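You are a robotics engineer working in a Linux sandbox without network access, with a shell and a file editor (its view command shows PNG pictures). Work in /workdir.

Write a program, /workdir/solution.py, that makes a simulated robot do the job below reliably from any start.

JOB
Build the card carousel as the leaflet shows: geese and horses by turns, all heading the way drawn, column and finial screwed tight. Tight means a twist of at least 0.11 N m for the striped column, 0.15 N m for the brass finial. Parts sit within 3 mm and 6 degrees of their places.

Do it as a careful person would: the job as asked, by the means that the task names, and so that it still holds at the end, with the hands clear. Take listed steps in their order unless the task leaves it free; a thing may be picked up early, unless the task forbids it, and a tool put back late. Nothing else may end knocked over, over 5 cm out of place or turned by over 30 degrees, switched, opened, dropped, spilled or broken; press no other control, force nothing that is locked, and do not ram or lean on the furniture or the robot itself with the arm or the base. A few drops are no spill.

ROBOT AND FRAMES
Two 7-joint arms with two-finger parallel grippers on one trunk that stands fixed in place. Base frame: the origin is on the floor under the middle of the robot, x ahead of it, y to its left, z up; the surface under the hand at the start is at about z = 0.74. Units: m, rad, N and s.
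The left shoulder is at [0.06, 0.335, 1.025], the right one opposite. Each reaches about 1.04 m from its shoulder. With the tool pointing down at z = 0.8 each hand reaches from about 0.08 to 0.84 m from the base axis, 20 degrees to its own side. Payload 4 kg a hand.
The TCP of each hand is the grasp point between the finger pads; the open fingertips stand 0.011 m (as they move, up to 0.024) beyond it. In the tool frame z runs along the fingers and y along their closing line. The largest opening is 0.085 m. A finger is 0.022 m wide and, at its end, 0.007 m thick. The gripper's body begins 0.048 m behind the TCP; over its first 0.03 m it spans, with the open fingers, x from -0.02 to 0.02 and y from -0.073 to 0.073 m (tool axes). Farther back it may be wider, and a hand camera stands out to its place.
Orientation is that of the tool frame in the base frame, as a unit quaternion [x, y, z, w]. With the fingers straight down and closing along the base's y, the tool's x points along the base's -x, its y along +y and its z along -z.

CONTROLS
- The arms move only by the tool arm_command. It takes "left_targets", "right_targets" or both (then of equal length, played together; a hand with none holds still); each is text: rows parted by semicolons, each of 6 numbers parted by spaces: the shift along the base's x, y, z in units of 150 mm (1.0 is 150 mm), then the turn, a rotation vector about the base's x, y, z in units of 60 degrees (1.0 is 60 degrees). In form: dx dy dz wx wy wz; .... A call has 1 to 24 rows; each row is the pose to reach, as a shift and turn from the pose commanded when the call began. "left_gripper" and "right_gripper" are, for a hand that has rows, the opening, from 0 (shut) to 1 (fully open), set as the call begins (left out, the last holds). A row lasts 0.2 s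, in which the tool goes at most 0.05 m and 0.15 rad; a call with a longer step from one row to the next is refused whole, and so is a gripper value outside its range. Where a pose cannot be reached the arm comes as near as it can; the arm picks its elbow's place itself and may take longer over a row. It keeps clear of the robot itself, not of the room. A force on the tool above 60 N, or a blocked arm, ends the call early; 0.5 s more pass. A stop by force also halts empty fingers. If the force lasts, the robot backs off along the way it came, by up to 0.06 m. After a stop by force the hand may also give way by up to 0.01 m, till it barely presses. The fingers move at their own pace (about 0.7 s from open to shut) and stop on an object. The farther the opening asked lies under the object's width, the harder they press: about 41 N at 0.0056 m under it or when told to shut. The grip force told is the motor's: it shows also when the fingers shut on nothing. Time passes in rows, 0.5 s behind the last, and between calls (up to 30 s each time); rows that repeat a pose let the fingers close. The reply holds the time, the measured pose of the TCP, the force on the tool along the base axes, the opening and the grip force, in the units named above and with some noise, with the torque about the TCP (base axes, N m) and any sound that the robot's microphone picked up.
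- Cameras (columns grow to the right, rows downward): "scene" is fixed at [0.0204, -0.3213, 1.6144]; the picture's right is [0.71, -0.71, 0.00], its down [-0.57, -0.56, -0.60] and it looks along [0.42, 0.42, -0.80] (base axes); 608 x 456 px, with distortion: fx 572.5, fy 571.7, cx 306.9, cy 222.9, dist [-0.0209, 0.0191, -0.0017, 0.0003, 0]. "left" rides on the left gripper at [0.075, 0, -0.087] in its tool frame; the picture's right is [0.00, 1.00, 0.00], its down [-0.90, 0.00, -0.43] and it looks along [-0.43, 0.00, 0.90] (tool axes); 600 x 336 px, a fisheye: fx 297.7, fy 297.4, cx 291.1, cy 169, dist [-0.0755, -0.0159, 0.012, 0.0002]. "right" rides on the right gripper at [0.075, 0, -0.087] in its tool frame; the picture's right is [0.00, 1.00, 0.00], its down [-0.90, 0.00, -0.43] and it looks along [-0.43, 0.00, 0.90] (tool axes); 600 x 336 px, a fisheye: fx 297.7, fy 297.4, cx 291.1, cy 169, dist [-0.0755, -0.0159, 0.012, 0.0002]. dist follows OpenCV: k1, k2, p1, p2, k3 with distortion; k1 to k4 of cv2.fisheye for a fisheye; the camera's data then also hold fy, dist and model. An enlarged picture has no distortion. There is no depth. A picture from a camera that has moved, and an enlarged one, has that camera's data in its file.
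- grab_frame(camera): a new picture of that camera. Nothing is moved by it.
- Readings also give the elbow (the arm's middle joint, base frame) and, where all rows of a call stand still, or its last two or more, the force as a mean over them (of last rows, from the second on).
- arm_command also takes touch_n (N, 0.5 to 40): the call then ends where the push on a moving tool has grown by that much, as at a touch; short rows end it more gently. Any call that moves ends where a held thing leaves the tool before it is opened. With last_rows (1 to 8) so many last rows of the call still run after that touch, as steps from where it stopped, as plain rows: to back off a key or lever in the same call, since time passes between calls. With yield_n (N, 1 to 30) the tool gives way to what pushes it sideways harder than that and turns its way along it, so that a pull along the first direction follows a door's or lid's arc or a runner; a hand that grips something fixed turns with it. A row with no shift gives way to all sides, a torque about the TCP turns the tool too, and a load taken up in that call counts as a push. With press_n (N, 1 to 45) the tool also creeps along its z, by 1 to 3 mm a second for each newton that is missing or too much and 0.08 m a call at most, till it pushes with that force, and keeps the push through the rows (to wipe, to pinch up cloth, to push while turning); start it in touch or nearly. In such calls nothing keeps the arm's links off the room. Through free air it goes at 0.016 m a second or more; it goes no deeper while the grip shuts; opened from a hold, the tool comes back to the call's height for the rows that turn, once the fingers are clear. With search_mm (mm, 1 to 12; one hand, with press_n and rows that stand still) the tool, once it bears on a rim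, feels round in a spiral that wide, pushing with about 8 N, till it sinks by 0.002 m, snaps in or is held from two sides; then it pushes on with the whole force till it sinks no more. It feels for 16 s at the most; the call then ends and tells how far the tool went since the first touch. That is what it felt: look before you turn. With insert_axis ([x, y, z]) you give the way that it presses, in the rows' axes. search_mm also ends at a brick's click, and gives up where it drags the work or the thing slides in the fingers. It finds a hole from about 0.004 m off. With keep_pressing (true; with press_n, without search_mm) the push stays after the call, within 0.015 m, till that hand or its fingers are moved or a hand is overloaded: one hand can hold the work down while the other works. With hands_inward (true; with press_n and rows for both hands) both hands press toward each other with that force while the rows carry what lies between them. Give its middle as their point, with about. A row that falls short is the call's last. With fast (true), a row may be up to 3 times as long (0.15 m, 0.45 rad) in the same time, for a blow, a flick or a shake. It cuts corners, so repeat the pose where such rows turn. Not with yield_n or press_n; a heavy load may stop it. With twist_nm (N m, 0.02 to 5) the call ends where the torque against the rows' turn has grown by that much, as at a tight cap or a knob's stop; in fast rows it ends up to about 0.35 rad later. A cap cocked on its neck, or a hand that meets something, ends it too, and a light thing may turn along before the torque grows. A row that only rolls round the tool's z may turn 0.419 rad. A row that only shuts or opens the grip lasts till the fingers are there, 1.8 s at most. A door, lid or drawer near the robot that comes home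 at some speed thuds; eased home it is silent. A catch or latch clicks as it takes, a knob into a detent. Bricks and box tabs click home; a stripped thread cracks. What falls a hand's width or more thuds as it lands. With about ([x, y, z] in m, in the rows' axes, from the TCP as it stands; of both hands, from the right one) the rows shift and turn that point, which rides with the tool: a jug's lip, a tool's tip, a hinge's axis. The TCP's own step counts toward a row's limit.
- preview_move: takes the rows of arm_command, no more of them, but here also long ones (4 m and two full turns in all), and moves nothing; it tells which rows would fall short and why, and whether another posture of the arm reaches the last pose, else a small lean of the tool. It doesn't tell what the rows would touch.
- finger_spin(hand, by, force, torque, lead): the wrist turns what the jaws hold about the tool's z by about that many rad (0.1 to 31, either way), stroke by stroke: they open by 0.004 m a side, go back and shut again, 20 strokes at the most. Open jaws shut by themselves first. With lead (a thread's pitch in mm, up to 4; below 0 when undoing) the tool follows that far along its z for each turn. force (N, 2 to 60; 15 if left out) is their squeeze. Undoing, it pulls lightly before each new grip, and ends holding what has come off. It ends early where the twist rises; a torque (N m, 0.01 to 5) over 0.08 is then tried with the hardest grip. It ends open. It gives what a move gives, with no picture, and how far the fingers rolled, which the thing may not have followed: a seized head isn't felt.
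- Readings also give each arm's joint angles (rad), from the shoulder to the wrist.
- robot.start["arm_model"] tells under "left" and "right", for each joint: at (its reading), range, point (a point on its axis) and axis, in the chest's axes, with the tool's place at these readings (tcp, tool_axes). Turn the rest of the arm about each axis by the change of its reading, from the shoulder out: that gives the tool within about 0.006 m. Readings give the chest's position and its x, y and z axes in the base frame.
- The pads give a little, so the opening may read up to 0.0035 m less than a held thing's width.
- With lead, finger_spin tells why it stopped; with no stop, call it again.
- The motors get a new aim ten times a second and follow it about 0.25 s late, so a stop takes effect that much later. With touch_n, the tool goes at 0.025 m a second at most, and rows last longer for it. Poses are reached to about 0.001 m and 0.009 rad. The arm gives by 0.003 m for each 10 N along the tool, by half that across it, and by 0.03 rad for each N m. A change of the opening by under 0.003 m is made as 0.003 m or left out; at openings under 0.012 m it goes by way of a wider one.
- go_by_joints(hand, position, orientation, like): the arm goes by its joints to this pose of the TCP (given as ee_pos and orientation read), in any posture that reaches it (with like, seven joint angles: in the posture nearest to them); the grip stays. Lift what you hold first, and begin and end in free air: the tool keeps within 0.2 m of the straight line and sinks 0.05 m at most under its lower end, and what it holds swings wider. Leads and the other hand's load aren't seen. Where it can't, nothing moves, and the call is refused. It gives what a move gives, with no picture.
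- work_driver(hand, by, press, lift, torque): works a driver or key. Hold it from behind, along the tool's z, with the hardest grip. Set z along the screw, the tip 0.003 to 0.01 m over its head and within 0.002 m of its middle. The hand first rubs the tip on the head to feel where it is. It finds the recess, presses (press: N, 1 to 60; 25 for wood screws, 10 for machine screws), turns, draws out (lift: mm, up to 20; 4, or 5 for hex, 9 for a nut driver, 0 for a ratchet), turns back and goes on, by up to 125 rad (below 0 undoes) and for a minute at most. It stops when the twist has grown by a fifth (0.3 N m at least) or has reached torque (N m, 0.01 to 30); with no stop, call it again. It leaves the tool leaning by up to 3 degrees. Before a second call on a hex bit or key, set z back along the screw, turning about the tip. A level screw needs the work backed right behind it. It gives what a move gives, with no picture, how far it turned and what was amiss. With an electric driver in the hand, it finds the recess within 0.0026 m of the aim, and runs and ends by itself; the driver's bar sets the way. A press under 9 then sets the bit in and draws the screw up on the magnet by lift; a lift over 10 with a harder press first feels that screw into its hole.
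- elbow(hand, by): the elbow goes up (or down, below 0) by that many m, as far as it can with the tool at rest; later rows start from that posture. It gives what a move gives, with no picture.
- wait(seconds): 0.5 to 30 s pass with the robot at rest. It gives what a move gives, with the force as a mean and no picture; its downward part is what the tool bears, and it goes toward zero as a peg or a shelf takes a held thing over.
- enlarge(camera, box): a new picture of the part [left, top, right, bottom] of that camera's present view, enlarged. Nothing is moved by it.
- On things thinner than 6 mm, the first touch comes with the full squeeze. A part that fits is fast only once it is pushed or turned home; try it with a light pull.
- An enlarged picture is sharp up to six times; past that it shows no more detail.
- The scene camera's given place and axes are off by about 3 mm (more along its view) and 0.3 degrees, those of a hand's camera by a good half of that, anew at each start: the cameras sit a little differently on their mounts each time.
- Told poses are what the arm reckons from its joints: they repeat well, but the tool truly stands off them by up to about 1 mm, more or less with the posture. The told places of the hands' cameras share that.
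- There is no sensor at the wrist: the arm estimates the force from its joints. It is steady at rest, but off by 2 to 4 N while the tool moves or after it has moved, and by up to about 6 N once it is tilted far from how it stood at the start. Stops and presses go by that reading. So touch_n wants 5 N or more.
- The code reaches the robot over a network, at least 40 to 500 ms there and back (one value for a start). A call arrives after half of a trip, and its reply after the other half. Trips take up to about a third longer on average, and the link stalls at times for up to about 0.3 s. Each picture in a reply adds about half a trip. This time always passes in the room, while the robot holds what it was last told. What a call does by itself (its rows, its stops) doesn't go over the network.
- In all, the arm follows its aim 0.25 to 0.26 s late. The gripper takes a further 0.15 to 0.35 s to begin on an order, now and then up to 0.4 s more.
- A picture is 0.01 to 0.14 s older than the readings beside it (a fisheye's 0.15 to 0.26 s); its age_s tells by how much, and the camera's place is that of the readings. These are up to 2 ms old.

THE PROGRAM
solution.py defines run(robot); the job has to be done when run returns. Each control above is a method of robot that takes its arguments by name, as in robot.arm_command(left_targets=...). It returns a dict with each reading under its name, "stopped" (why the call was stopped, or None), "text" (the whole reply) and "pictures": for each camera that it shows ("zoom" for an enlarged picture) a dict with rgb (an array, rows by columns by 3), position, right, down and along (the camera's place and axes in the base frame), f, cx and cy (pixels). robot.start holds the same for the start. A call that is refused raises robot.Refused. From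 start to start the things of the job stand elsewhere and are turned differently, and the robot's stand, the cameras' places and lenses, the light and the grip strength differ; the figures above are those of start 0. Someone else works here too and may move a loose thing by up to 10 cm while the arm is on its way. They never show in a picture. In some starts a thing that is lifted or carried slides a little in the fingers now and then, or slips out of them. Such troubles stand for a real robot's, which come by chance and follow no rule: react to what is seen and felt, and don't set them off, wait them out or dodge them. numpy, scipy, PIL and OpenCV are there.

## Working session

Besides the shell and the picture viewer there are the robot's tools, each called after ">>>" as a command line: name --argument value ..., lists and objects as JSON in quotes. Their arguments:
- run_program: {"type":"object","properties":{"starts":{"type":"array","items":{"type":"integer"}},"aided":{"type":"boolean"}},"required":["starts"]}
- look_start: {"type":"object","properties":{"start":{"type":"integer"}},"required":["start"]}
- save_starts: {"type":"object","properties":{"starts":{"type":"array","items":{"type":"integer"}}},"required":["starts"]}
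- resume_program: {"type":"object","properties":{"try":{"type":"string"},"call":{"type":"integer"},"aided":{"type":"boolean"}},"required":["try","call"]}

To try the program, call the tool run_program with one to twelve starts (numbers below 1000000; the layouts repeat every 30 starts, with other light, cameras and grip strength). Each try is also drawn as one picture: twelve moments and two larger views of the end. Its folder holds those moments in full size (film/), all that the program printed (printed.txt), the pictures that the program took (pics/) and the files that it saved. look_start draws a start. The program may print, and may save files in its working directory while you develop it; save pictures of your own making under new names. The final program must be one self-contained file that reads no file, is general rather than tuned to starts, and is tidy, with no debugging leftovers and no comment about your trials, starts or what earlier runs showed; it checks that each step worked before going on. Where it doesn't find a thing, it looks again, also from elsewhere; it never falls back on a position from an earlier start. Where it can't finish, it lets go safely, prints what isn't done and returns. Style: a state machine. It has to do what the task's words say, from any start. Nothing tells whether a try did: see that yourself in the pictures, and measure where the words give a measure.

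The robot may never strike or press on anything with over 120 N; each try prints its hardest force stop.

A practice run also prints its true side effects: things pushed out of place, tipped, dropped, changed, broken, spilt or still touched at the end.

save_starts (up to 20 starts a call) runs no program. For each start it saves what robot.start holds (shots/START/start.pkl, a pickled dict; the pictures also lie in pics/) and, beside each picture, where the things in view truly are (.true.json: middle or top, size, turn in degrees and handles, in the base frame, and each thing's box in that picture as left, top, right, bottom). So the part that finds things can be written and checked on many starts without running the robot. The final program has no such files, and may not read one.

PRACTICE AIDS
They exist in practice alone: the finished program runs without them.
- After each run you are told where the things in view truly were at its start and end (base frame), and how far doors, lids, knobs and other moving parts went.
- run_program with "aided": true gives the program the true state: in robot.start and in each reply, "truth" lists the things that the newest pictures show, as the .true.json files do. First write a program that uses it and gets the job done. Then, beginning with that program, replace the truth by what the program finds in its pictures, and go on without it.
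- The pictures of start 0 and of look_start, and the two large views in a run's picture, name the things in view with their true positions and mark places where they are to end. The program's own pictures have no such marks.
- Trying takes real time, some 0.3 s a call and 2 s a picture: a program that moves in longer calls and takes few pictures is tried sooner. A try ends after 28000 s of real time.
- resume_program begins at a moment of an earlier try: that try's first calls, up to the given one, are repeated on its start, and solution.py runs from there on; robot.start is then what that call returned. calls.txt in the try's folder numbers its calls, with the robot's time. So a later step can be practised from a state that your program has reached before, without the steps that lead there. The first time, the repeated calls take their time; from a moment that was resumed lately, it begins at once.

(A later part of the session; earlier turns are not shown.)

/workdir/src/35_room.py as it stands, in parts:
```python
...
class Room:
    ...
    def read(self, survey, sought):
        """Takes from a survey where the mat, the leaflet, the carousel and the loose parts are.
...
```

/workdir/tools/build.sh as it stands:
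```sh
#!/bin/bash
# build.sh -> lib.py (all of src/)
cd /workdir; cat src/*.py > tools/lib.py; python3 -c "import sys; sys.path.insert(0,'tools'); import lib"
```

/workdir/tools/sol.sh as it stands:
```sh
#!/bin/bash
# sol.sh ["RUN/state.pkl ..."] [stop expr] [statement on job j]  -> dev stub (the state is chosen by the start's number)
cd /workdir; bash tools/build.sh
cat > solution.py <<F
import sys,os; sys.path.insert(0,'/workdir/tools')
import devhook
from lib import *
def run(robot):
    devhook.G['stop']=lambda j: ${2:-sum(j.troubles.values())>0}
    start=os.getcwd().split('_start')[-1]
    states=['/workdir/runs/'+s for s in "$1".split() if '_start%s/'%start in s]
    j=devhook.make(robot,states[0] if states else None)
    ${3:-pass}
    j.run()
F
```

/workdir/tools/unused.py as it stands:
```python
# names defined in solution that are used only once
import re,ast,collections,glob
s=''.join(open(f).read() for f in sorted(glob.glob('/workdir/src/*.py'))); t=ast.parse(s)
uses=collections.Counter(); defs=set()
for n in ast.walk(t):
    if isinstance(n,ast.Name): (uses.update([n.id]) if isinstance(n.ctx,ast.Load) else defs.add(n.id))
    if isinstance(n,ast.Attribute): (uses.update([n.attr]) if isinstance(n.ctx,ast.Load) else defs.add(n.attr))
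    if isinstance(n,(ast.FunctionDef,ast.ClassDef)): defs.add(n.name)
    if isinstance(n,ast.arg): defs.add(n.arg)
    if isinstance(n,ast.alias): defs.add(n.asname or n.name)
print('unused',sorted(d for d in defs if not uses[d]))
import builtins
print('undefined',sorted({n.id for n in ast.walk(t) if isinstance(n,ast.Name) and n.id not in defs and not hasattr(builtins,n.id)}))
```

```bash
cd /workdir && cat src/50_job.py
```

```text
# ---------------------------------------------------------------- the job

class State(Enum):
    SURVEY = auto()
    CALIBRATE = auto()
    FIND = auto()
    PICK = auto()
    RELAY = auto()
    MOUNT = auto()
    SCREW = auto()
    CHECK = auto()
    STRAIGHTEN = auto()
    TURN_DECK = auto()
    REVIEW = auto()
    LOOK_OVER = auto()
    UNSCREW = auto()
    RECOVER = auto()
    FINISH = auto()
    DONE = auto()


PROBES = millimetres((0, 0, 0), (0, 0, 0), (0, 0, 0), (1.4, 0, 0), (-1.4, 0, 0),  # where to aim, miss after miss
                     (2.8, 0, 0), (-2.8, 0, 0), (0, 1.2, 0), (0, -1.2, 0))
STROKE, SNUG, PRESS = 188 * DEG, 8 * DEG, 4.0
TROUBLES_PER_STEP, RELAYS_PER_STEP, STRAIGHTENINGS_PER_PART, STROKES_PER_PART, REOPENINGS = 10, 10, 3, 40, 3


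class Job:
    def __init__(self, robot):
        self.link = Link(robot)
        self.hands = [Hand(self.link, side) for side in ("left", "right")]
        self.room = Room()
        self.pilot = Pilot(self.hands, self.room)
        self.planner = Planner(self.pilot)
        self.eyes = Eyes(self.planner)
        self.calibrated = self.reviewed = self.looked_over = False
        self.part = None  # the part of this step, once it is chosen
        self.reopenings = 0  # how often the canopy has had to come off again
        self.troubles, self.relays, self.misses, self.straightenings = Counter(), Counter(), Counter(), Counter()
        self.state = State.SURVEY

    @property
    def step(self):
        return len(STEPS) - len(self.room.to_do())

    def run(self):
        while self.state is not State.DONE:
            self.planner.doubt = 0.04 * self.troubles[self.step]
            try:
                self.state = getattr(self, self.state.name.lower())()
            except Trouble as trouble:
                print(f"{self.state.name}: {trouble}")
                self.troubles[self.step] += 1
                self.state = State.RECOVER if self.troubles[self.step] < TROUBLES_PER_STEP else State.FINISH

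    def pending(self):
        """The state in which the job goes on."""
        room, load = self.room, self.room.load
        if not self.calibrated:
            return State.CALIBRATE
        if load:
            aside = room.in_the_way(load.part) or (load.taken_lying and not load.part.kind.foot)
            return State.RELAY if aside else State.MOUNT
        covers = [part for part in room.mounted() if room.in_the_way(part)]
        if covers:
            self.part = covers[-1]
            return State.UNSCREW if self.part.kind.twist else State.PICK
        self.part = self.part or next((part for part in room.mounted() if not part.checked), None)
        if self.part and self.part.mounted:
            return State.SCREW if self.part.kind.twist and not self.part.tight else State.CHECK
        if not room.to_do():
            return State.FINISH if self.looked_over else State.LOOK_OVER
        return State.REVIEW if room.to_do()[0] is CANOPY and not self.reviewed else State.FIND

    # ------------------------------------------------------------ states

    def survey(self):
        """Looks over the whole table."""
        self.eyes.overlook()
        self.eyes.read_views(self.part)
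        return self.pending()

    def calibrate(self):
        """Learns how each camera sits on its hand, and reads the survey anew with that."""
        for hand in self.hands:
            self.eyes.calibrate(hand)
        self.calibrated, self.room.mat, self.room.holders = True, None, []
        self.eyes.read_views(self.part)
        return State.FIND

    def find(self):
        """Takes a close look where the survey has spotted the next part, until it is found."""
        room = self.room
        if not self.part or not self.part.pose:
            self.part = min(room.loose(self.part.kind if self.part else room.to_do()[0]),
                            key=lambda part: level_distance(part.pose.p, room.carousel.p) if part.pose else np.inf)
        part = self.part
        while part.pose and not self.eyes.examine(part):
            room.blanks.append(part.middle)
            part.pose = room.leads.pop(0) if room.leads else None
        if not part.pose:
            raise Trouble(f"the {part.kind.name} is not in sight")
        fell, room.leads, room.blanks, room.left_at = room.left_at is not None, [], [], None
        if fell and part.kind is CANOPY and level_distance(part.pose.p, room.carousel.p) > CANOPY_RADIUS:
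            self.part = None
            return State.REVIEW
        return State.PICK

    def pick(self):
        """Takes the part with a grip that also suits its seat, or else a place on the way there."""
        part, kind, planner = self.part, self.part.kind, self.planner
        for_its_seat = (kind.foot or not part.lying) and not self.room.in_the_way(part)
        direct = for_its_seat and planner.transfer(part, self.room.places(kind, part.lying))
        if not direct and kind in FIGURES and (not part.lying or self.relays[self.step] % 4):
            if planner.transfer(part, [(0.0, part.pose)]):
                return State.TURN_DECK
        plan = direct or planner.transfer(part, planner.way_stations(part))
        if not plan:
            raise Trouble(f"no hand can get at the {kind.name}")
        _, hand, grip = plan
        self.reach_for(hand, part, grip)
        if kind.foot and part.lying:
            hand.shift(-3 * MM * EZ, 0.7 * MM, touch_n=5)  # to the floor, or the fingers may shut above it
        self.take_hold(hand, grip)
        load = self.room.load = Load(hand, part, grip, part.pose)
        part.mounted, part.checked, part.turned = False, False, 0.0
        closing = hand.pose.R[:, 1]
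        load.place_at(part.pose.shifted(dot(hand.pose.p - part.middle, closing) * closing))
        if kind.foot and UPRIGHT < part.pose.lean < 10 * DEG:
            hand.move(load.pose().erect() @ load.grip.tool)  # or its foot would jam as it is drawn out
        on_axis_of_carousel = level_distance(part.pose.p, self.room.carousel.p) < 10 * MM
        self.rise(hand, (HOVER + (kind.mouth - part.pose.p[2] if on_axis_of_carousel else 0)) * EZ, 4 * MM)
        return State.MOUNT if direct else State.RELAY

    def relay(self):
        """Sets the part down, so that the next grip is a better one or so that it is out of the way."""
        load = self.room.load
        self.relays[self.step] += 1
        places = self.planner.way_stations(load.part) + [(5.0, load.source)]
        choice = self.planner.place(load.hand, load.part, load.grip, places)
        if not choice or self.relays[self.step] > RELAYS_PER_STEP:
            raise Trouble(f"the {load.part.kind.name} cannot be brought to its seat")
        self.set_down(choice[1])
        if self.room.in_the_way(load.part):
            self.part = self.room.left_at = None
        return self.pending()

    def mount(self):
        """Puts the part in the hand onto the carousel."""
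        room, load = self.room, self.room.load
        hand, part, kind, grip = load.hand, load.part, load.part.kind, load.grip
        choice = (self.planner.place(hand, part, grip, room.places(kind, load.taken_lying))
                  or self.planner.place(hand, part, grip, room.places(kind, True)))
        if not choice:
            return State.RELAY
        seat = room.carousel.inverse() @ choice[1]
        mouth, rest = (Pose(at_height(seat.p, z), seat.R) for z in (kind.mouth, kind.seat + kind.thread))
        self.eyes.sight(mouth)
        load.goal = room.carousel @ rest
        self.pilot.travel(hand, room.carousel @ mouth.shifted(HOVER * EZ) @ grip.tool)
        if kind.foot:
            self.eyes.measure_foot(mouth)
        else:
            self.eyes.measure_load()
        probe = level_frame(mouth.p, hand.pose).R @ PROBES[self.misses[part] % len(PROBES)]
        self.line_up((room.carousel @ mouth).shifted(probe))
        foot = self.lower_to(rest.p[2], lightly=bool(kind.foot))
        if foot.p[2] < (mouth.p[2] + rest.p[2]) / 2:
            del self.misses[part]
            if room.is_seat(kind, room.carousel @ rest):
                room.add_to_carousel(part, room.carousel @ rest)
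            else:
                part.pose = room.left_at = room.carousel @ rest
            self.let_go()
            return self.pending()
        if load.slim:  # the rim tells how far it has slid, which may have misled the eye
            load.grip = grip
            load.place_at(load.pose().shifted((kind.mouth - load.pose().p[2]) * EZ))
        self.rise(hand, HOVER * EZ, 4 * MM)
        self.misses[part] += 1
        if self.misses[part] % len(PROBES) == 0:
            raise Trouble(f"the {kind.name} does not go into its seat")
        return State.MOUNT

    def screw(self):
        """Turns the part clockwise, stroke by stroke, until it is down its thread and feels tight.

        The twist is felt only roughly and the base may turn along, so one sign of tightness is not trusted alone.
        Signs are the stops and twists of the last strokes, and each quarter turn to spare.
        While the finial still runs free and can be undone alone, the figures below it are looked over.
        """
        part, kind = self.part, self.part.kind
        hand, grip = self.reach_to_turn(part, -STROKE - 2 * SNUG)
        start, signs = part.pose @ grip.tool, deque(maxlen=3)
        for _ in range(STROKES_PER_PART):
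            ahead, last = kind.run_down - part.turned, kind.home - kind.run_down + 2 * DEG
            if kind is FINIAL and ahead < 1.5 * STROKE and not self.looked_over and self.reopenings < REOPENINGS:
                self.clear_of(hand, part)
                return State.LOOK_OVER
            turned, stops, twist = self.stroke(hand, grip, np.clip(ahead, last, STROKE), brisk=ahead > last)
            part.turn_by(turned)
            signs.append(stops + sum(twist > share * kind.twist for share in (1.15, 2, 3)))
            spare = (part.turned - kind.home) / (90 * DEG)
            if spare > 0 and sum(signs) + int(spare) >= kind.signs:
                self.take_hold(hand, grip)
                hand.roll(-SNUG, 0.04)  # without the push, which relieves the thread
                hand.grip(grip.opening)
                part.pose, part.tight = Pose(at_height(self.room.carousel.p, kind.seat), part.pose.R), True
                self.looked_over = False
                self.clear_of(hand, part)
                return State.CHECK
            hand.roll(turned, 0.4)
            hand.move(start)
        raise Trouble(f"the {kind.name} does not get tight")

    def check(self):
        """Looks whether the part sits in its place."""
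        part = self.part
        pose = self.eyes.inspect(part)
        if not pose or np.linalg.norm(pose.p - part.pose.p) > 2.5 * MM or pose.lean > ASLANT:
            if not part.tight:
                part.pose = self.room.left_at = pose or part.pose
                part.mounted = False
            raise Trouble(f"the {part.kind.name} does not sit in its place")
        if part.kind in FIGURES and pose.lean > UPRIGHT and self.straightenings[part] < STRAIGHTENINGS_PER_PART:
            return State.STRAIGHTEN
        part.checked, self.part = True, None
        return self.pending()

    def straighten(self):
        """Pinches a figure that leans in its slot, which draws it upright."""
        self.straightenings[self.part] += 1
        self.lead_round([self.part], 0.0)
        return State.CHECK

    def turn_deck(self):
        """Turns the deck by one of its figures, to bring the free seats within reach."""
        self.relays[self.step] += 1
        to_the_robot = min((wrap(np.pi - bearing(place.p - self.room.carousel.p))
                            for _, place in self.room.places(self.part.kind, self.part.lying)), key=abs)
        angle = np.copysign(45 * DEG, to_the_robot)
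        if self.relays[self.step] > RELAYS_PER_STEP or not self.lead_round(self.room.mounted(*FIGURES), angle):
            raise Trouble(f"no seat for the {self.part.kind.name} is within reach")
        return State.FIND

    def review(self):
        """Looks at all figures once more, before the canopy covers them."""
        for part in self.eyes.doubtful_figures():
            part.checked = False
        self.reviewed = True
        self.straightenings.clear()
        return self.pending()

    def look_over(self):
        """Looks under the canopy whether all figures have stayed in their seats."""
        self.looked_over = True
        missing = self.eyes.missing_figures()
        for part in missing:
            part.checked = False
        if self.room.mounted(FINIAL)[0].tight:
            return State.FINISH
        if missing:
            self.reviewed = self.looked_over = False
            self.reopenings += 1
        return self.pending()

    def unscrew(self):
        """Turns the finial back off its thread, with a turn to spare."""
        part = self.part
        hand, grip = self.reach_to_turn(part, STROKE)
        start = part.pose @ grip.tool
        while part.turned > -2 * np.pi:
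            self.take_hold(hand, grip)
            stopped = hand.roll(STROKE, 0.16)
            if stopped:
                raise Trouble(f"the {part.kind.name} does not come off: {stopped}")
            part.turn_by(-STROKE)
            hand.grip(grip.opening)
            hand.roll(-STROKE, 0.4)
            hand.move(start)
        self.clear_of(hand, part)
        return State.PICK

    def recover(self):
        """Frees the hands, and has everything looked at anew."""
        load = self.room.load
        if load and not load.hand.holds(load.grip):
            over_its_goal = load.goal and level_distance(load.pose().p, load.goal.p) < 15 * MM
            load.part.pose, self.room.left_at, self.room.load = None, load.goal if over_its_goal else load.pose(), None
        for hand in self.hands:
            hand.settle()
            if hand.pose.p[2] < 1.0:
                if not self.room.load_of(hand) and hand.reading("grasp_force") > 5:
                    hand.grip(hand.width + 12 * MM)
                hand.shift(min(0.1, 1.02 - hand.pose.p[2]) * way_out(hand.pose), 0.012)
                hand.settle()
        return State.SURVEY

    def finish(self):
        """Puts down what is still held, clears the hands and tells what is not done."""
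        undone = [kind.name for kind in self.room.to_do()]
        letting_go = [self.recover, self.give_back, self.drop_gently] if undone else []
        for action in letting_go + [partial(self.pilot.park, hand) for hand in self.hands]:
            try:
                action()
            except Trouble as trouble:
                print(f"FINISH: {trouble}")
        print("Not done: " + ", ".join(undone) if undone else "The carousel is built.")
        return State.DONE

    # ------------------------------------------------------------ handling

    @staticmethod
    def rise(hand, by, step):
        stopped = hand.shift(by, step)
        if stopped:
            raise Trouble(f"the {hand.side} hand was stopped on its way up: {stopped}")

    def clear_of(self, hand, part):
        self.rise(hand, over(hand.pose, hand.width, part.top).p - hand.pose.p, 0.012)

    def reach_for(self, hand, part, grip):
        """Brings the open fingers round the part, after a last look from above."""
        self.pilot.travel(hand, over(part.pose @ grip.tool, grip.opening, part.top), grip.opening)
        self.eyes.last_look(hand, part)
        self.descend(hand, part, grip)

    def reach_to_turn(self, part, angle):
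        """Brings fingers that can turn the part by this angle round it, at one height however far it has sunk."""
        choice = self.planner.turning([part], angle)
        if not choice:
            raise Trouble(f"no hand can turn the {part.kind.name}")
        _, hand, _, grip = choice
        grip = replace(grip, tool=grip.tool.shifted(part.sunk * EZ))
        self.reach_for(hand, part, grip)
        return hand, grip

    def descend(self, hand, part, grip):
        goal = part.pose @ grip.tool
        hand.move(over(goal, grip.opening, part.top, 6 * MM))
        if hand.shift(goal.p - hand.pose.p, 4 * MM, touch_n=10) and hand.pose.p[2] > goal.p[2] + 1.5 * MM:
            self.room.bumps.append(goal)
            raise Trouble(f"the fingers met something on their way down to the {part.kind.name}")

    def take_hold(self, hand, grip):
        hand.grip(0.0)
        if not hand.holds(grip):
            raise Trouble(f"the fingers did not close on the {self.part.kind.name}")

    def lead_round(self, figures, angle):
        """Pinches one of these figures upright and leads it round by the angle; returns whether one was in reach."""
        choice = self.planner.turning(figures, angle)
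        if choice:
            _, hand, figure, grip = choice
            grip = replace(grip, opening=grip.opening + 7 * MM)
            self.pilot.travel(hand, over(figure.pose @ grip.tool, grip.opening, figure.top), grip.opening)
            self.eyes.locate_carousel(hand)
            self.descend(hand, figure, grip)
            self.take_hold(hand, grip)
            if angle:
                hand.roll(angle, 0.04, about=at_height(self.room.carousel.p - hand.pose.p, 0).tolist())
                self.room.move_carousel(self.room.carousel.spun(angle))
            hand.grip(grip.opening)
            self.clear_of(hand, figure)
        return bool(choice)

    def line_up(self, mouth):
        """Brings the load's foot down to just above this pose, correcting its way as it goes."""
        load = self.room.load
        unloaded = load.hand.reading("ft_force")[2]
        for _ in range(7):
            foot = load.pose(load.hand.glance().tool)
            off, height = at_height(mouth.p - foot.p, 0), foot.p[2] - mouth.p[2]
            if height < 4.5 * MM and np.linalg.norm(off) < 0.6 * MM:
                return
            askew = turn_vector(mouth.R @ foot.R.T)
            askew = askew if np.linalg.norm(askew) > 0.7 * DEG else np.zeros(3)
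            move = off + ((2.5 if 4.5 * MM < height < 12 * MM else 8) * MM - height) * EZ
            row = np.append(move - np.cross(askew, foot.p - load.hand.pose.p), askew)
            count = int(np.clip(np.linalg.norm(move) / (1.5 * MM), 4, 23))
            stopped = load.hand.send([row * min(k / count, 1) for k in range(1, count + 2)], touch_n=8)
            if stopped or load.hand.reading("ft_force")[2] > unloaded + 8:
                return

    def lower_to(self, z, lightly=False):
        """Lowers the load's foot to this height, or until it bears on something; returns the load's pose.

        Lightly, it ends a hair above that height: a push off the axis would rock the deck.
        """
        load, aim = self.room.load, z + (0.6 if lightly else -4) * MM
        for force in (6, 8):
            load.hand.shift((aim - load.pose().p[2]) * EZ, 1.3 * MM, touch_n=force)
            if not load.hand.holds(load.grip):
                raise Trouble(f"the {load.part.kind.name} has left the fingers")
            if load.pose().p[2] < z + 2 * MM:
                break
        return load.pose()

    def stroke(self, hand, grip, angle, brisk):
        """Grips, turns clockwise and lets go; returns the turn, how often a twist stopped it, and the last twist.

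        Pressing down keeps the base from turning along. A stop by twist turns the hand back a little,
        so a short slow turn follows it.
        """
        def turned():
            return wrap(midway - hand.pose.yaw) + angle / 2

        self.take_hold(hand, grip)
        midway, stops = hand.pose.yaw - angle / 2, 0
        step, limit = (0.16, 0.35) if brisk else (0.06, 0.25)
        while stops < 3 and turned() < angle - 2 * SNUG:
            if not hand.roll(turned() - angle, step, press_n=PRESS, twist_nm=limit):
                break
            hand.roll(-SNUG, 0.04, press_n=PRESS)
            stops += 1
        loaded = hand.reading("ft_torque")[2]
        hand.grip(grip.opening)
        return turned(), stops, loaded - hand.reading("ft_torque")[2]

    def let_go(self):
        load, self.room.load = self.room.load, None
        load.hand.grip(load.grip.opening)
        self.clear_of(load.hand, load.part)

    def set_down(self, place):
        load = self.room.load
        self.pilot.travel(load.hand, place.shifted(HOVER * EZ) @ load.grip.tool)
        into_holder = load.part.kind.foot and not load.taken_lying
        if not (into_holder or place.toppled):
            self.eyes.measure_load()
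        self.line_up(place.shifted((TAB_LENGTH if into_holder else 3 * MM) * EZ))
        self.lower_to(place.p[2])
        load.part.pose = self.room.left_at = place
        self.let_go()

    def give_back(self):
        if self.room.load:
            self.set_down(self.room.load.source)

    def drop_gently(self):
        """Lowers a load that could not be given back onto whatever is below it, and lets go."""
        load = self.room.load
        if load:
            load.hand.settle()
            load.hand.shift(-self.room.over_floor(load.pose().point(load.part.kind.surface)) * EZ, 4 * MM, touch_n=6)
            load.part.pose = load.pose()
            self.let_go()


def run(robot):
    Job(robot).run()
```

```bash
cd /workdir && bash tools/sol.sh "074_start102/state_0169.pkl 074_start104/state_1363.pkl" "sum(j.troubles.values())>5 or (j.step==1)" && cat solution.py && python tools/unused.py; awk 'length>120' src/*.py; ls runs | tail -20
```

```text
import sys,os; sys.path.insert(0,'/workdir/tools')
import devhook
from lib import *
def run(robot):
    devhook.G['stop']=lambda j: sum(j.troubles.values())>5 or (j.step==1)
    start=os.getcwd().split('_start')[-1]
    states=['/workdir/runs/'+s for s in "074_start102/state_0169.pkl 074_start104/state_1363.pkl".split() if '_start%s/'%start in s]
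    j=devhook.make(robot,states[0] if states else None)
    pass
    j.run()
unused ['_', '__getitem__', '__init__', '__matmul__', '__post_init__', 'check', 'finish', 'look_over', 'mount', 'pick', 'relay', 'review', 'screw', 'turn_deck', 'unscrew']
undefined ['refusal', 'trouble']
069_start146
069_start147
069_start174
070_start150
070_start151
070_start152
070_start153
070_start154
070_start156
071_start147
072_start147
073_start147
074_start100
074_start101
074_start102
074_start103
074_start104
074_start105
075_start102
076_start104
```

```bash
cd /workdir && cat src/45_eyes.py
```

```text
# ---------------------------------------------------------------- looking

SURVEY_STATIONS = [(0.42, 0.17, 0), (0.42, 0.17, -25), (0.58, 0.17, -30), (0.50, 0.36, -25)]  # x, |y|, tilt
TRACED, GLIMPSED, SEEN, FIGURE_SEEN, WELL_SEEN = 0.25, 0.33, 0.45, 0.58, 0.7  # shares of an outline that lie on edges
ASLANT = 5.5 * DEG  # the lean from which a part does not sit in its place


class Eyes:
    """Looks with the hands' cameras, and keeps up to date where things are thought to be."""

    def __init__(self, planner):
        self.planner, self.pilot, self.hands, self.room = planner, planner.pilot, planner.hands, planner.room
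        self.surveys = 0
        self.views = []  # of the last survey, each with the hand that took it

    def overlook(self):
        """Takes whole pictures of the table with the free hands, each time from other places."""
        free = [hand for hand in self.hands if not self.room.load_of(hand)]
        middle = self.room.mat.p[1] if self.room.mat else 0.0
        elsewhere = middle * EY + 0.04 * min(self.surveys, 1) * heading(2.4 * self.surveys)
        self.surveys, self.views = self.surveys + 1, []
        for hand in free:
            sides = (hand.sense,) if len(free) == 2 else (hand.sense, 0.1 * hand.sense)
            for x, y, tilt in [(x, side * y, tilt) for side in sides for x, y, tilt in SURVEY_STATIONS]:
                choice = self.planner.station(hand, elsewhere + [x, y, 1.12], tilt * DEG)
                if choice:
                    self.pilot.travel(hand, choice[1])
                    if hand.width < FULL_OPENING - 3 * MM:
                        hand.grip(FULL_OPENING)
                    self.views.append((hand, hand.glance()))

    def read_views(self, sought):
        if not self.views:
            raise Trouble("no hand gets a view of the table")
        casts = {hand: colour_cast([view for other, view in self.views if other is hand]) for hand in dict(self.views)}
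        for hand, view in self.views:
            view.set_mount(hand.mount_error)
        self.room.read(Survey([view for _, view in self.views], [casts[hand] for hand, _ in self.views]), sought)

    def calibrate(self, hand):
        """Looks at the base from all sides, to learn how the camera sits on this hand."""
        base, views, poses = self.room.parts[0], [], []
        top = base.pose.point(BASE_HEIGHT * EZ)
        around = bearing(top - SHOULDER[hand.side]) + hand.sense * degrees(40, 321, 56)
        for yaw, tilts in zip(around, 3 * [(0, -15), (25, 12, 0)]):
            choice = self.planner.viewpoint([hand], top, 0.05, yaws=yaw + degrees(-20, 21, 10), tilts=tilts)
            if choice:
                self.pilot.travel(hand, choice[2])
                views.append(hand.look(top, BASE_RADIUS + 12 * MM))
                pose, support = find(views[-1:], base_shape, base.pose, leeway(9, 9, 7, (0.6, 0.6, 0)))
                if support < SEEN:
                    raise Trouble("the base is not where it was seen")
                poses.append(pose)
        if len(views) < 3:
            raise Trouble(f"the {hand.side} hand cannot look at the base from enough sides")
        self.room.move_carousel(Pose(at_height(hand.calibrate(views, base_shape, poses, MAT_Z).p, 0)))

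    def from_two_sides(self, part, size):
        """Enlarged pictures of all within this size about a part's middle; a mounted one's carousel is measured too."""
        hands, views = self.hands, []
        while len(views) < 2:
            choice = self.planner.viewpoint(hands, part.middle, size, part, views and views[0])
            if not choice:
                raise Trouble(f"no hand can look at the {part.kind.name}")
            _, hand, pose = choice
            self.pilot.travel(hand, pose)
            if part.mounted and not views:
                self.locate_carousel(hand)
            hands = [hand]
            views.append(hand.look(part.middle, size + (8 if part.mounted else 20) * MM))
        return views

    @staticmethod
    def fit_best(views, kind, guesses, pose, support):
        """Tries to better a fit from one guess after another, until the part is well seen."""
        for guess, spans in guesses:
            if support < WELL_SEEN:
                found = find(views, kind.shape, guess, spans, guess @ Pose(kind.middle))
                pose, support = found if found[1] > support else (pose, support)
        return pose, support

    @staticmethod
    def fit_freely(views, kind, pose, support):
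        """From the best fit of a part as it ought to stand, the same or a clearly better one in any attitude."""
        spans = leeway(4, 4, 5, (8, 8, 6 if kind.period else 0))
        while True:
            free, free_support = find(views, kind.shape, pose, spans, pose @ Pose(kind.middle))
            if free_support < support + 0.08:
                return pose, support
            pose, support = free, free_support

    def examine(self, part):
        """Measures a loose part that has been spotted; returns whether it is there."""
        kind, views = part.kind, self.from_two_sides(part, part.kind.size)
        pose, support = part.pose, 0.0
        for guesses in (kind.guesses, kind.guesses, kind.second_guesses):
            pose, support = self.fit_best(views, kind, guesses(pose), pose, support)
        pose, support = self.fit_freely(views, kind, pose, support)
        if pose.toppled and kind is FLAG:
            pose = max(pose, pose.turned(np.pi * pose.R[:, 0], pose.point(PENNANT[1])),
                       key=lambda way_round: fit(views, long_end_shape, way_round, leeway(1, 1), way_round)[1])
        elif pose.toppled and not kind.period:
            pose = kind.unrolled(pose)
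        rivals = [fit(views, other.shape, pose, leeway(1, 1, 1), pose)[1] for other in FIGURES
                  if kind in FIGURES and other is not kind]
        is_another = any(np.linalg.norm(pose.point(kind.middle) - other.middle) < 8 * MM
                         for other in self.room.mounted(*FIGURES))
        if is_another or support < (max(FIGURE_SEEN, *rivals) if rivals else SEEN):
            return False
        part.pose = pose
        self.room.fit_leaflet_behind(part)
        return True

    def inspect(self, part):
        """Where a mounted part truly is; None if it is not seen near its seat."""
        kind, views = part.kind, self.from_two_sides(part, part.kind.size)
        lean = 6 if kind.foot else 0
        spans = leeway(2, 2, 0, (lean, lean if kind is FLAG else 0, 6 if kind.period else 0))
        pose, support = find(views, kind.shape, part.pose, spans, part.pose @ Pose(5 * MM * EZ))
        pose, support = self.fit_freely(views, kind, pose, support)
        return pose if support > GLIMPSED else None

    @staticmethod
    def in_its_seat(views, part):
        """Fits a mounted figure, which may lean as far as its slot lets it."""
        return find(views, part.kind.shape, part.pose, leeway(1, 1, 0, (6, 0, 0)), part.pose @ Pose(5 * MM * EZ))

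    def doubtful_figures(self):
        """The mounted figures that are not plainly seen to stand upright."""
        views = self.from_two_sides(self.room.mounted(COLUMN)[0], BASE_RADIUS + 10 * MM)
        fits = {part: self.in_its_seat(views, part) for part in self.room.mounted(*FIGURES)}
        return [part for part, (pose, support) in fits.items() if support < 0.4 or pose.lean > UPRIGHT]

    def missing_figures(self):
        """The figures that are not seen to stand in their seats from any side, below the canopy."""
        room, views, figures = self.room, [], self.room.mounted(*FIGURES)
        middle, canopy = at_height(room.carousel.p, figures[0].middle[2]), room.mounted(CANOPY)[0]
        for yaw in np.array([50, 90, 130, -50, -90, -130]) * DEG:
            choice = self.planner.viewpoint(self.hands, middle, BASE_RADIUS, yaws=yaw + degrees(-20, 21, 10),
                                            tilts=(45, 35))
            if choice:
                self.pilot.travel(*choice[1:])
                views.append(choice[1].look(middle, BASE_RADIUS + 10 * MM))
                views[-1].blind(canopy.pose.point(CANOPY.surface))
        if not views:
            raise Trouble("no hand can look under the canopy")
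        riders = joined(*[moved(part.kind.shape, room.carousel.inverse() @ part.pose) for part in figures])
        room.move_carousel(find(views, riders, room.carousel, leeway(3, 3, 0, (0, 0, 60)))[0])
        return [part for part in figures if not any(self.is_seen_seated(view, part) for view in views)]

    def is_seen_seated(self, view, part):
        pose, support = self.in_its_seat([view], part)
        return support > SEEN and pose.lean < ASLANT

    def last_look(self, hand, part):
        """Measures once more where a part is, from right above it.

        Of a flat part that is seen edge on, only the place and heading of its plane are measured.
        """
        kind, view = part.kind, hand.look(part.middle, part.kind.size + 12 * MM)
        edge_on = kind.foot and abs(dot(hand.pose.R[:, 1], part.pose.R[:, 1])) > 0.7
        spans = leeway(0 if edge_on else 5, 5, 0, (0, 0, 4 if kind.period or part.lying else 0))
        pose, support = find([view], kind.shape, part.pose, spans, level_frame(part.middle, hand.pose))
        if support < GLIMPSED:
            raise Trouble(f"the {kind.name} is not where it was seen")
        part.pose = pose

    def look_past_load(self, hand, point, radius):
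        view, load = hand.look(point, radius), self.room.load_of(hand)
        if load:
            view.blind(load.pose(view.tool).point(load.part.kind.surface))
        return view

    def locate_carousel(self, hand):
        """Measures where the carousel stands and how its deck is turned."""
        widest = self.room.widest()
        disc = self.room.carousel.shifted(widest.seat * EZ)
        view = self.look_past_load(hand, disc.point(10 * MM * EZ), CANOPY_RADIUS + 15 * MM)
        spans = leeway(9, 9, 0, (0, 0, 29 if widest is DECK else 0))
        pose, support = find([view], self.room.carousel_shape(), disc, spans)
        if support < TRACED:
            raise Trouble("the carousel is not where it was seen")
        self.room.move_carousel(pose.shifted(-widest.seat * EZ))

    def sight(self, mouth):
        """Looks past the load at the carousel; mouth is where the load must go in, in the carousel's frame."""
        room, load = self.room, self.room.load
        tool = room.carousel @ mouth @ load.grip.tool
        choice = self.planner.sighting(tool.R, at_height(room.carousel.p, mouth.p[2]))
        if not choice:
            raise Trouble(f"the carousel cannot be seen past the {load.part.kind.name}")
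        self.pilot.travel(load.hand, choice[1])
        self.locate_carousel(load.hand)
        if load.part.kind not in FIGURES:
            if not self.measure_mouth(self.look_past_load(load.hand, room.carousel.point(mouth.p), 20 * MM), mouth, 3):
                raise Trouble(f"the place for the {load.part.kind.name} is not seen")

    def measure_mouth(self, view, mouth, span):
        """Corrects the carousel's place by the shaft's tip, hole or slot that the load must meet, if that is seen."""
        due = self.room.carousel @ mouth
        pose, support = find([view], self.room.load.part.kind.socket, due, leeway(span, span))
        if support > 0.5:
            self.room.move_carousel(self.room.carousel.shifted(pose.p - due.p))
        return support > 0.5

    def measure_foot(self, mouth):
        """Measures the foot of a slim load and the mouth below it, from one place.

        A foot that has slid down looks like one that is off towards the camera. The flag is thick enough
        for its apparent width to tell which it is; with a figure seen edge on, only a touch tells.
        """
        load = self.room.load
        kind, view = load.part.kind, load.hand.look(load.pose().p - 8 * MM * EZ, 25 * MM)
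        self.measure_mouth(view, mouth, 1.6)
        if not load.slim:
            self.measure_load()
            return
        held = load.pose(view.tool)
        frame, lowered = level_frame(held.p, view.tool), held.shifted(-11 * MM * EZ)
        found = find([view], kind.foot, held, leeway(12, 2.5), frame, kind.beyond_foot)
        if kind is FLAG and (found[1] < WELL_SEEN or level_distance(found[0].p, held.p) > 2.5 * MM):
            slid = find([view], kind.foot, lowered, leeway(2, 2.5, 11), frame, kind.beyond_foot)
            found = slid if slid[1] > found[1] else found
            for _ in range(3):
                found = fit([view], kind.foot, found[0], leeway(10, 2, 10), frame)
        self.note_load(view, *found)

    def measure_load(self):
        """Measures how the load sits in the fingers."""
        load, kind = self.room.load, self.room.load.part.kind
        view = load.hand.look(load.pose().point(kind.middle), kind.size + 10 * MM)
        pads = view.tool @ Pose(10 * MM * EZ)
        askew = 4 if kind.foot else 0.6
        found = find([view], kind.shape, load.pose(view.tool), leeway(4, 0.8, 2, (askew, 3, askew - 0.6)), pads)
        if found[1] < WELL_SEEN:
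            slid = find([view], kind.shape, load.pose(view.tool), leeway(8, 0.8, 10, (askew, 15, askew - 0.6)), pads)
            found = slid if slid[1] > found[1] + 0.08 else found
        self.note_load(view, *found)

    def note_load(self, view, pose, support):
        if support < GLIMPSED:
            raise Trouble(f"the {self.room.load.part.kind.name} is not seen in the fingers")
        self.room.load.place_at(pose, view.tool)
```

>>> resume_program --try "074_start104" --call 1363 --aided true

```text
start 104: the program ran to its end; ended at 2283 s after 123 calls; force stops 0; side effects: none; picture: runs/077_start104/film.png
truly, at the start (base frame, m): carousel base middle [0.592, 0.019, 0.78], turned -90.0 degrees; plastic washer middle [0.426, 0.153, 0.759], turned -90.0 degrees; carousel deck middle [0.416, 0.303, 0.762], turned -47.0 degrees; carousel goose middle [0.568, -0.136, 0.801], turned -90.0 degrees; carousel horse middle [0.569, -0.211, 0.801], turned -90.0 degrees; carousel goose middle [0.649, -0.285, 0.801], turned -90.0 degrees; carousel horse middle [0.648, -0.135, 0.801], turned -90.0 degrees; carousel goose middle [0.649, -0.21, 0.801], turned -90.0 degrees; carousel horse middle [0.569, -0.286, 0.801], turned -90.0 degrees; striped canopy middle [0.642, 0.3, 0.773], turned -70.0 degrees; pennant flag middle [0.459, -0.234, 0.777], turned -90.0 degrees; striped column middle [0.631, 0.155, 0.814], turned -90.0 degrees; brass finial middle [0.503, -0.155, 0.762], turned 25.0 degrees; carousel project board middle [0.537, 0.019, 0.751], turned -90.0 degrees; battery light bar middle [0.629, -0.565, 0.757], turned -90.0 degrees; tree layer middle [0.676, -0.565, 0.799], turned -90.0 degrees
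truly, at the end (base frame, m): carousel base middle [0.594, 0.021, 0.78], turned -135.0 degrees; carousel deck middle [0.594, 0.021, 0.786], turned -31.0 degrees; carousel goose middle [0.568, 0.066, 0.824], turned -150.0 degrees; carousel horse middle [0.542, 0.021, 0.824], turned -89.0 degrees; carousel goose middle [0.567, -0.024, 0.824], turned -31.0 degrees; carousel horse middle [0.62, 0.066, 0.824], turned 150.0 degrees; carousel goose middle [0.646, 0.02, 0.824], turned 89.0 degrees; carousel horse middle [0.619, -0.024, 0.824], turned 29.0 degrees; striped canopy middle [0.594, 0.021, 0.896], turned -154.0 degrees; pennant flag middle [0.581, 0.021, 0.962], turned 178.0 degrees; striped column middle [0.594, 0.021, 0.865], turned -30.0 degrees; brass finial middle [0.594, 0.021, 0.933], turned -170.0 degrees; battery light bar middle [0.629, -0.565, 0.757], turned -90.0 degrees; tree layer middle [0.676, -0.565, 0.799], turned -90.0 degrees; scalloped mount middle [0.724, -0.565, 0.799], turned -90.0 degrees
The carousel is built.
```

```bash
cd /workdir && grep "== \|TROUBLE" runs/077_start104/log.txt | cut -c1-200 | head -40
```

```text
[1363 0s] == FIND flag 11 t=2090 previews 0
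[1373 28s] == PICK flag 11 t=2120 previews 9
[1381 51s] == RELAY flag 11 t=2140 previews 12
[1390 69s] == FIND flag 11 t=2154 previews 14
[1394 75s] == PICK flag 11 t=2160 previews 18
[1404 93s] == MOUNT flag 11 t=2182 previews 22
[1418 110s] == CHECK flag 11 t=2201 previews 26
[1424 119s] == LOOK_OVER flag 12 t=2213 previews 30
[1441 171s] == FINISH flag 12 t=2250 previews 43
```

>>> resume_program --try "074_start102" --call 169 --aided true

```text
start 102: the program ran to its end; ended at 290 s after 81 calls; force stops 0; side effects: none; picture: runs/078_start102/film.png
truly, at the start (base frame, m): carousel base middle [0.542, 0.017, 0.78], turned -90.0 degrees; plastic washer middle [0.378, 0.152, 0.759], turned -90.0 degrees; carousel deck middle [0.356, 0.289, 0.762], turned -73.0 degrees; carousel goose middle [0.517, -0.138, 0.801], turned -90.0 degrees; carousel horse middle [0.517, -0.213, 0.801], turned -90.0 degrees; carousel goose middle [0.597, -0.288, 0.801], turned -90.0 degrees; carousel horse middle [0.597, -0.139, 0.801], turned -90.0 degrees; carousel goose middle [0.597, -0.213, 0.801], turned -90.0 degrees; carousel horse middle [0.517, -0.288, 0.801], turned -90.0 degrees; striped canopy middle [0.57, 0.282, 0.773], turned -90.0 degrees; pennant flag middle [0.407, -0.236, 0.777], turned -90.0 degrees; striped column middle [0.703, 0.125, 0.755], turned 152.0 degrees; brass finial middle [0.355, -0.06, 0.762], turned 179.0 degrees; carousel project board middle [0.487, 0.017, 0.751], turned -90.0 degrees
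truly, at the end (base frame, m): carousel base middle [0.543, 0.017, 0.78], turned -90.0 degrees; plastic washer middle [0.542, 0.016, 0.771], turned -38.0 degrees; carousel deck middle [0.356, 0.289, 0.762], turned -73.0 degrees; carousel goose middle [0.517, -0.138, 0.801], turned -90.0 degrees; carousel horse middle [0.517, -0.213, 0.801], turned -90.0 degrees; carousel goose middle [0.597, -0.288, 0.801], turned -90.0 degrees; carousel horse middle [0.597, -0.139, 0.801], turned -90.0 degrees; carousel goose middle [0.597, -0.213, 0.801], turned -90.0 degrees; carousel horse middle [0.517, -0.288, 0.801], turned -90.0 degrees; striped canopy middle [0.57, 0.282, 0.773], turned -90.0 degrees; pennant flag middle [0.407, -0.236, 0.777], turned -90.0 degrees; striped column middle [0.703, 0.125, 0.755], turned 152.0 degrees; brass finial middle [0.355, -0.06, 0.762], turned 179.0 degrees; carousel project board middle [0.487, 0.017, 0.751], turned -90.0 degrees; carousel leaflet middle [0.862, -0.008, 0.873], turned -82.0 degrees; tree layer middle [0.626, -0.565, 0.799], turned -90.0 degrees
```

```bash
cd /workdir && cat src/*.py > solution.py && python -c "import ast;ast.parse(open('solution.py').read())" && rm -rf out/src_079 && cp -r src out/src_079 && df -h /workdir | tail -1
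```

```text
/dev/vda        252G   23G   59G  28% /
```

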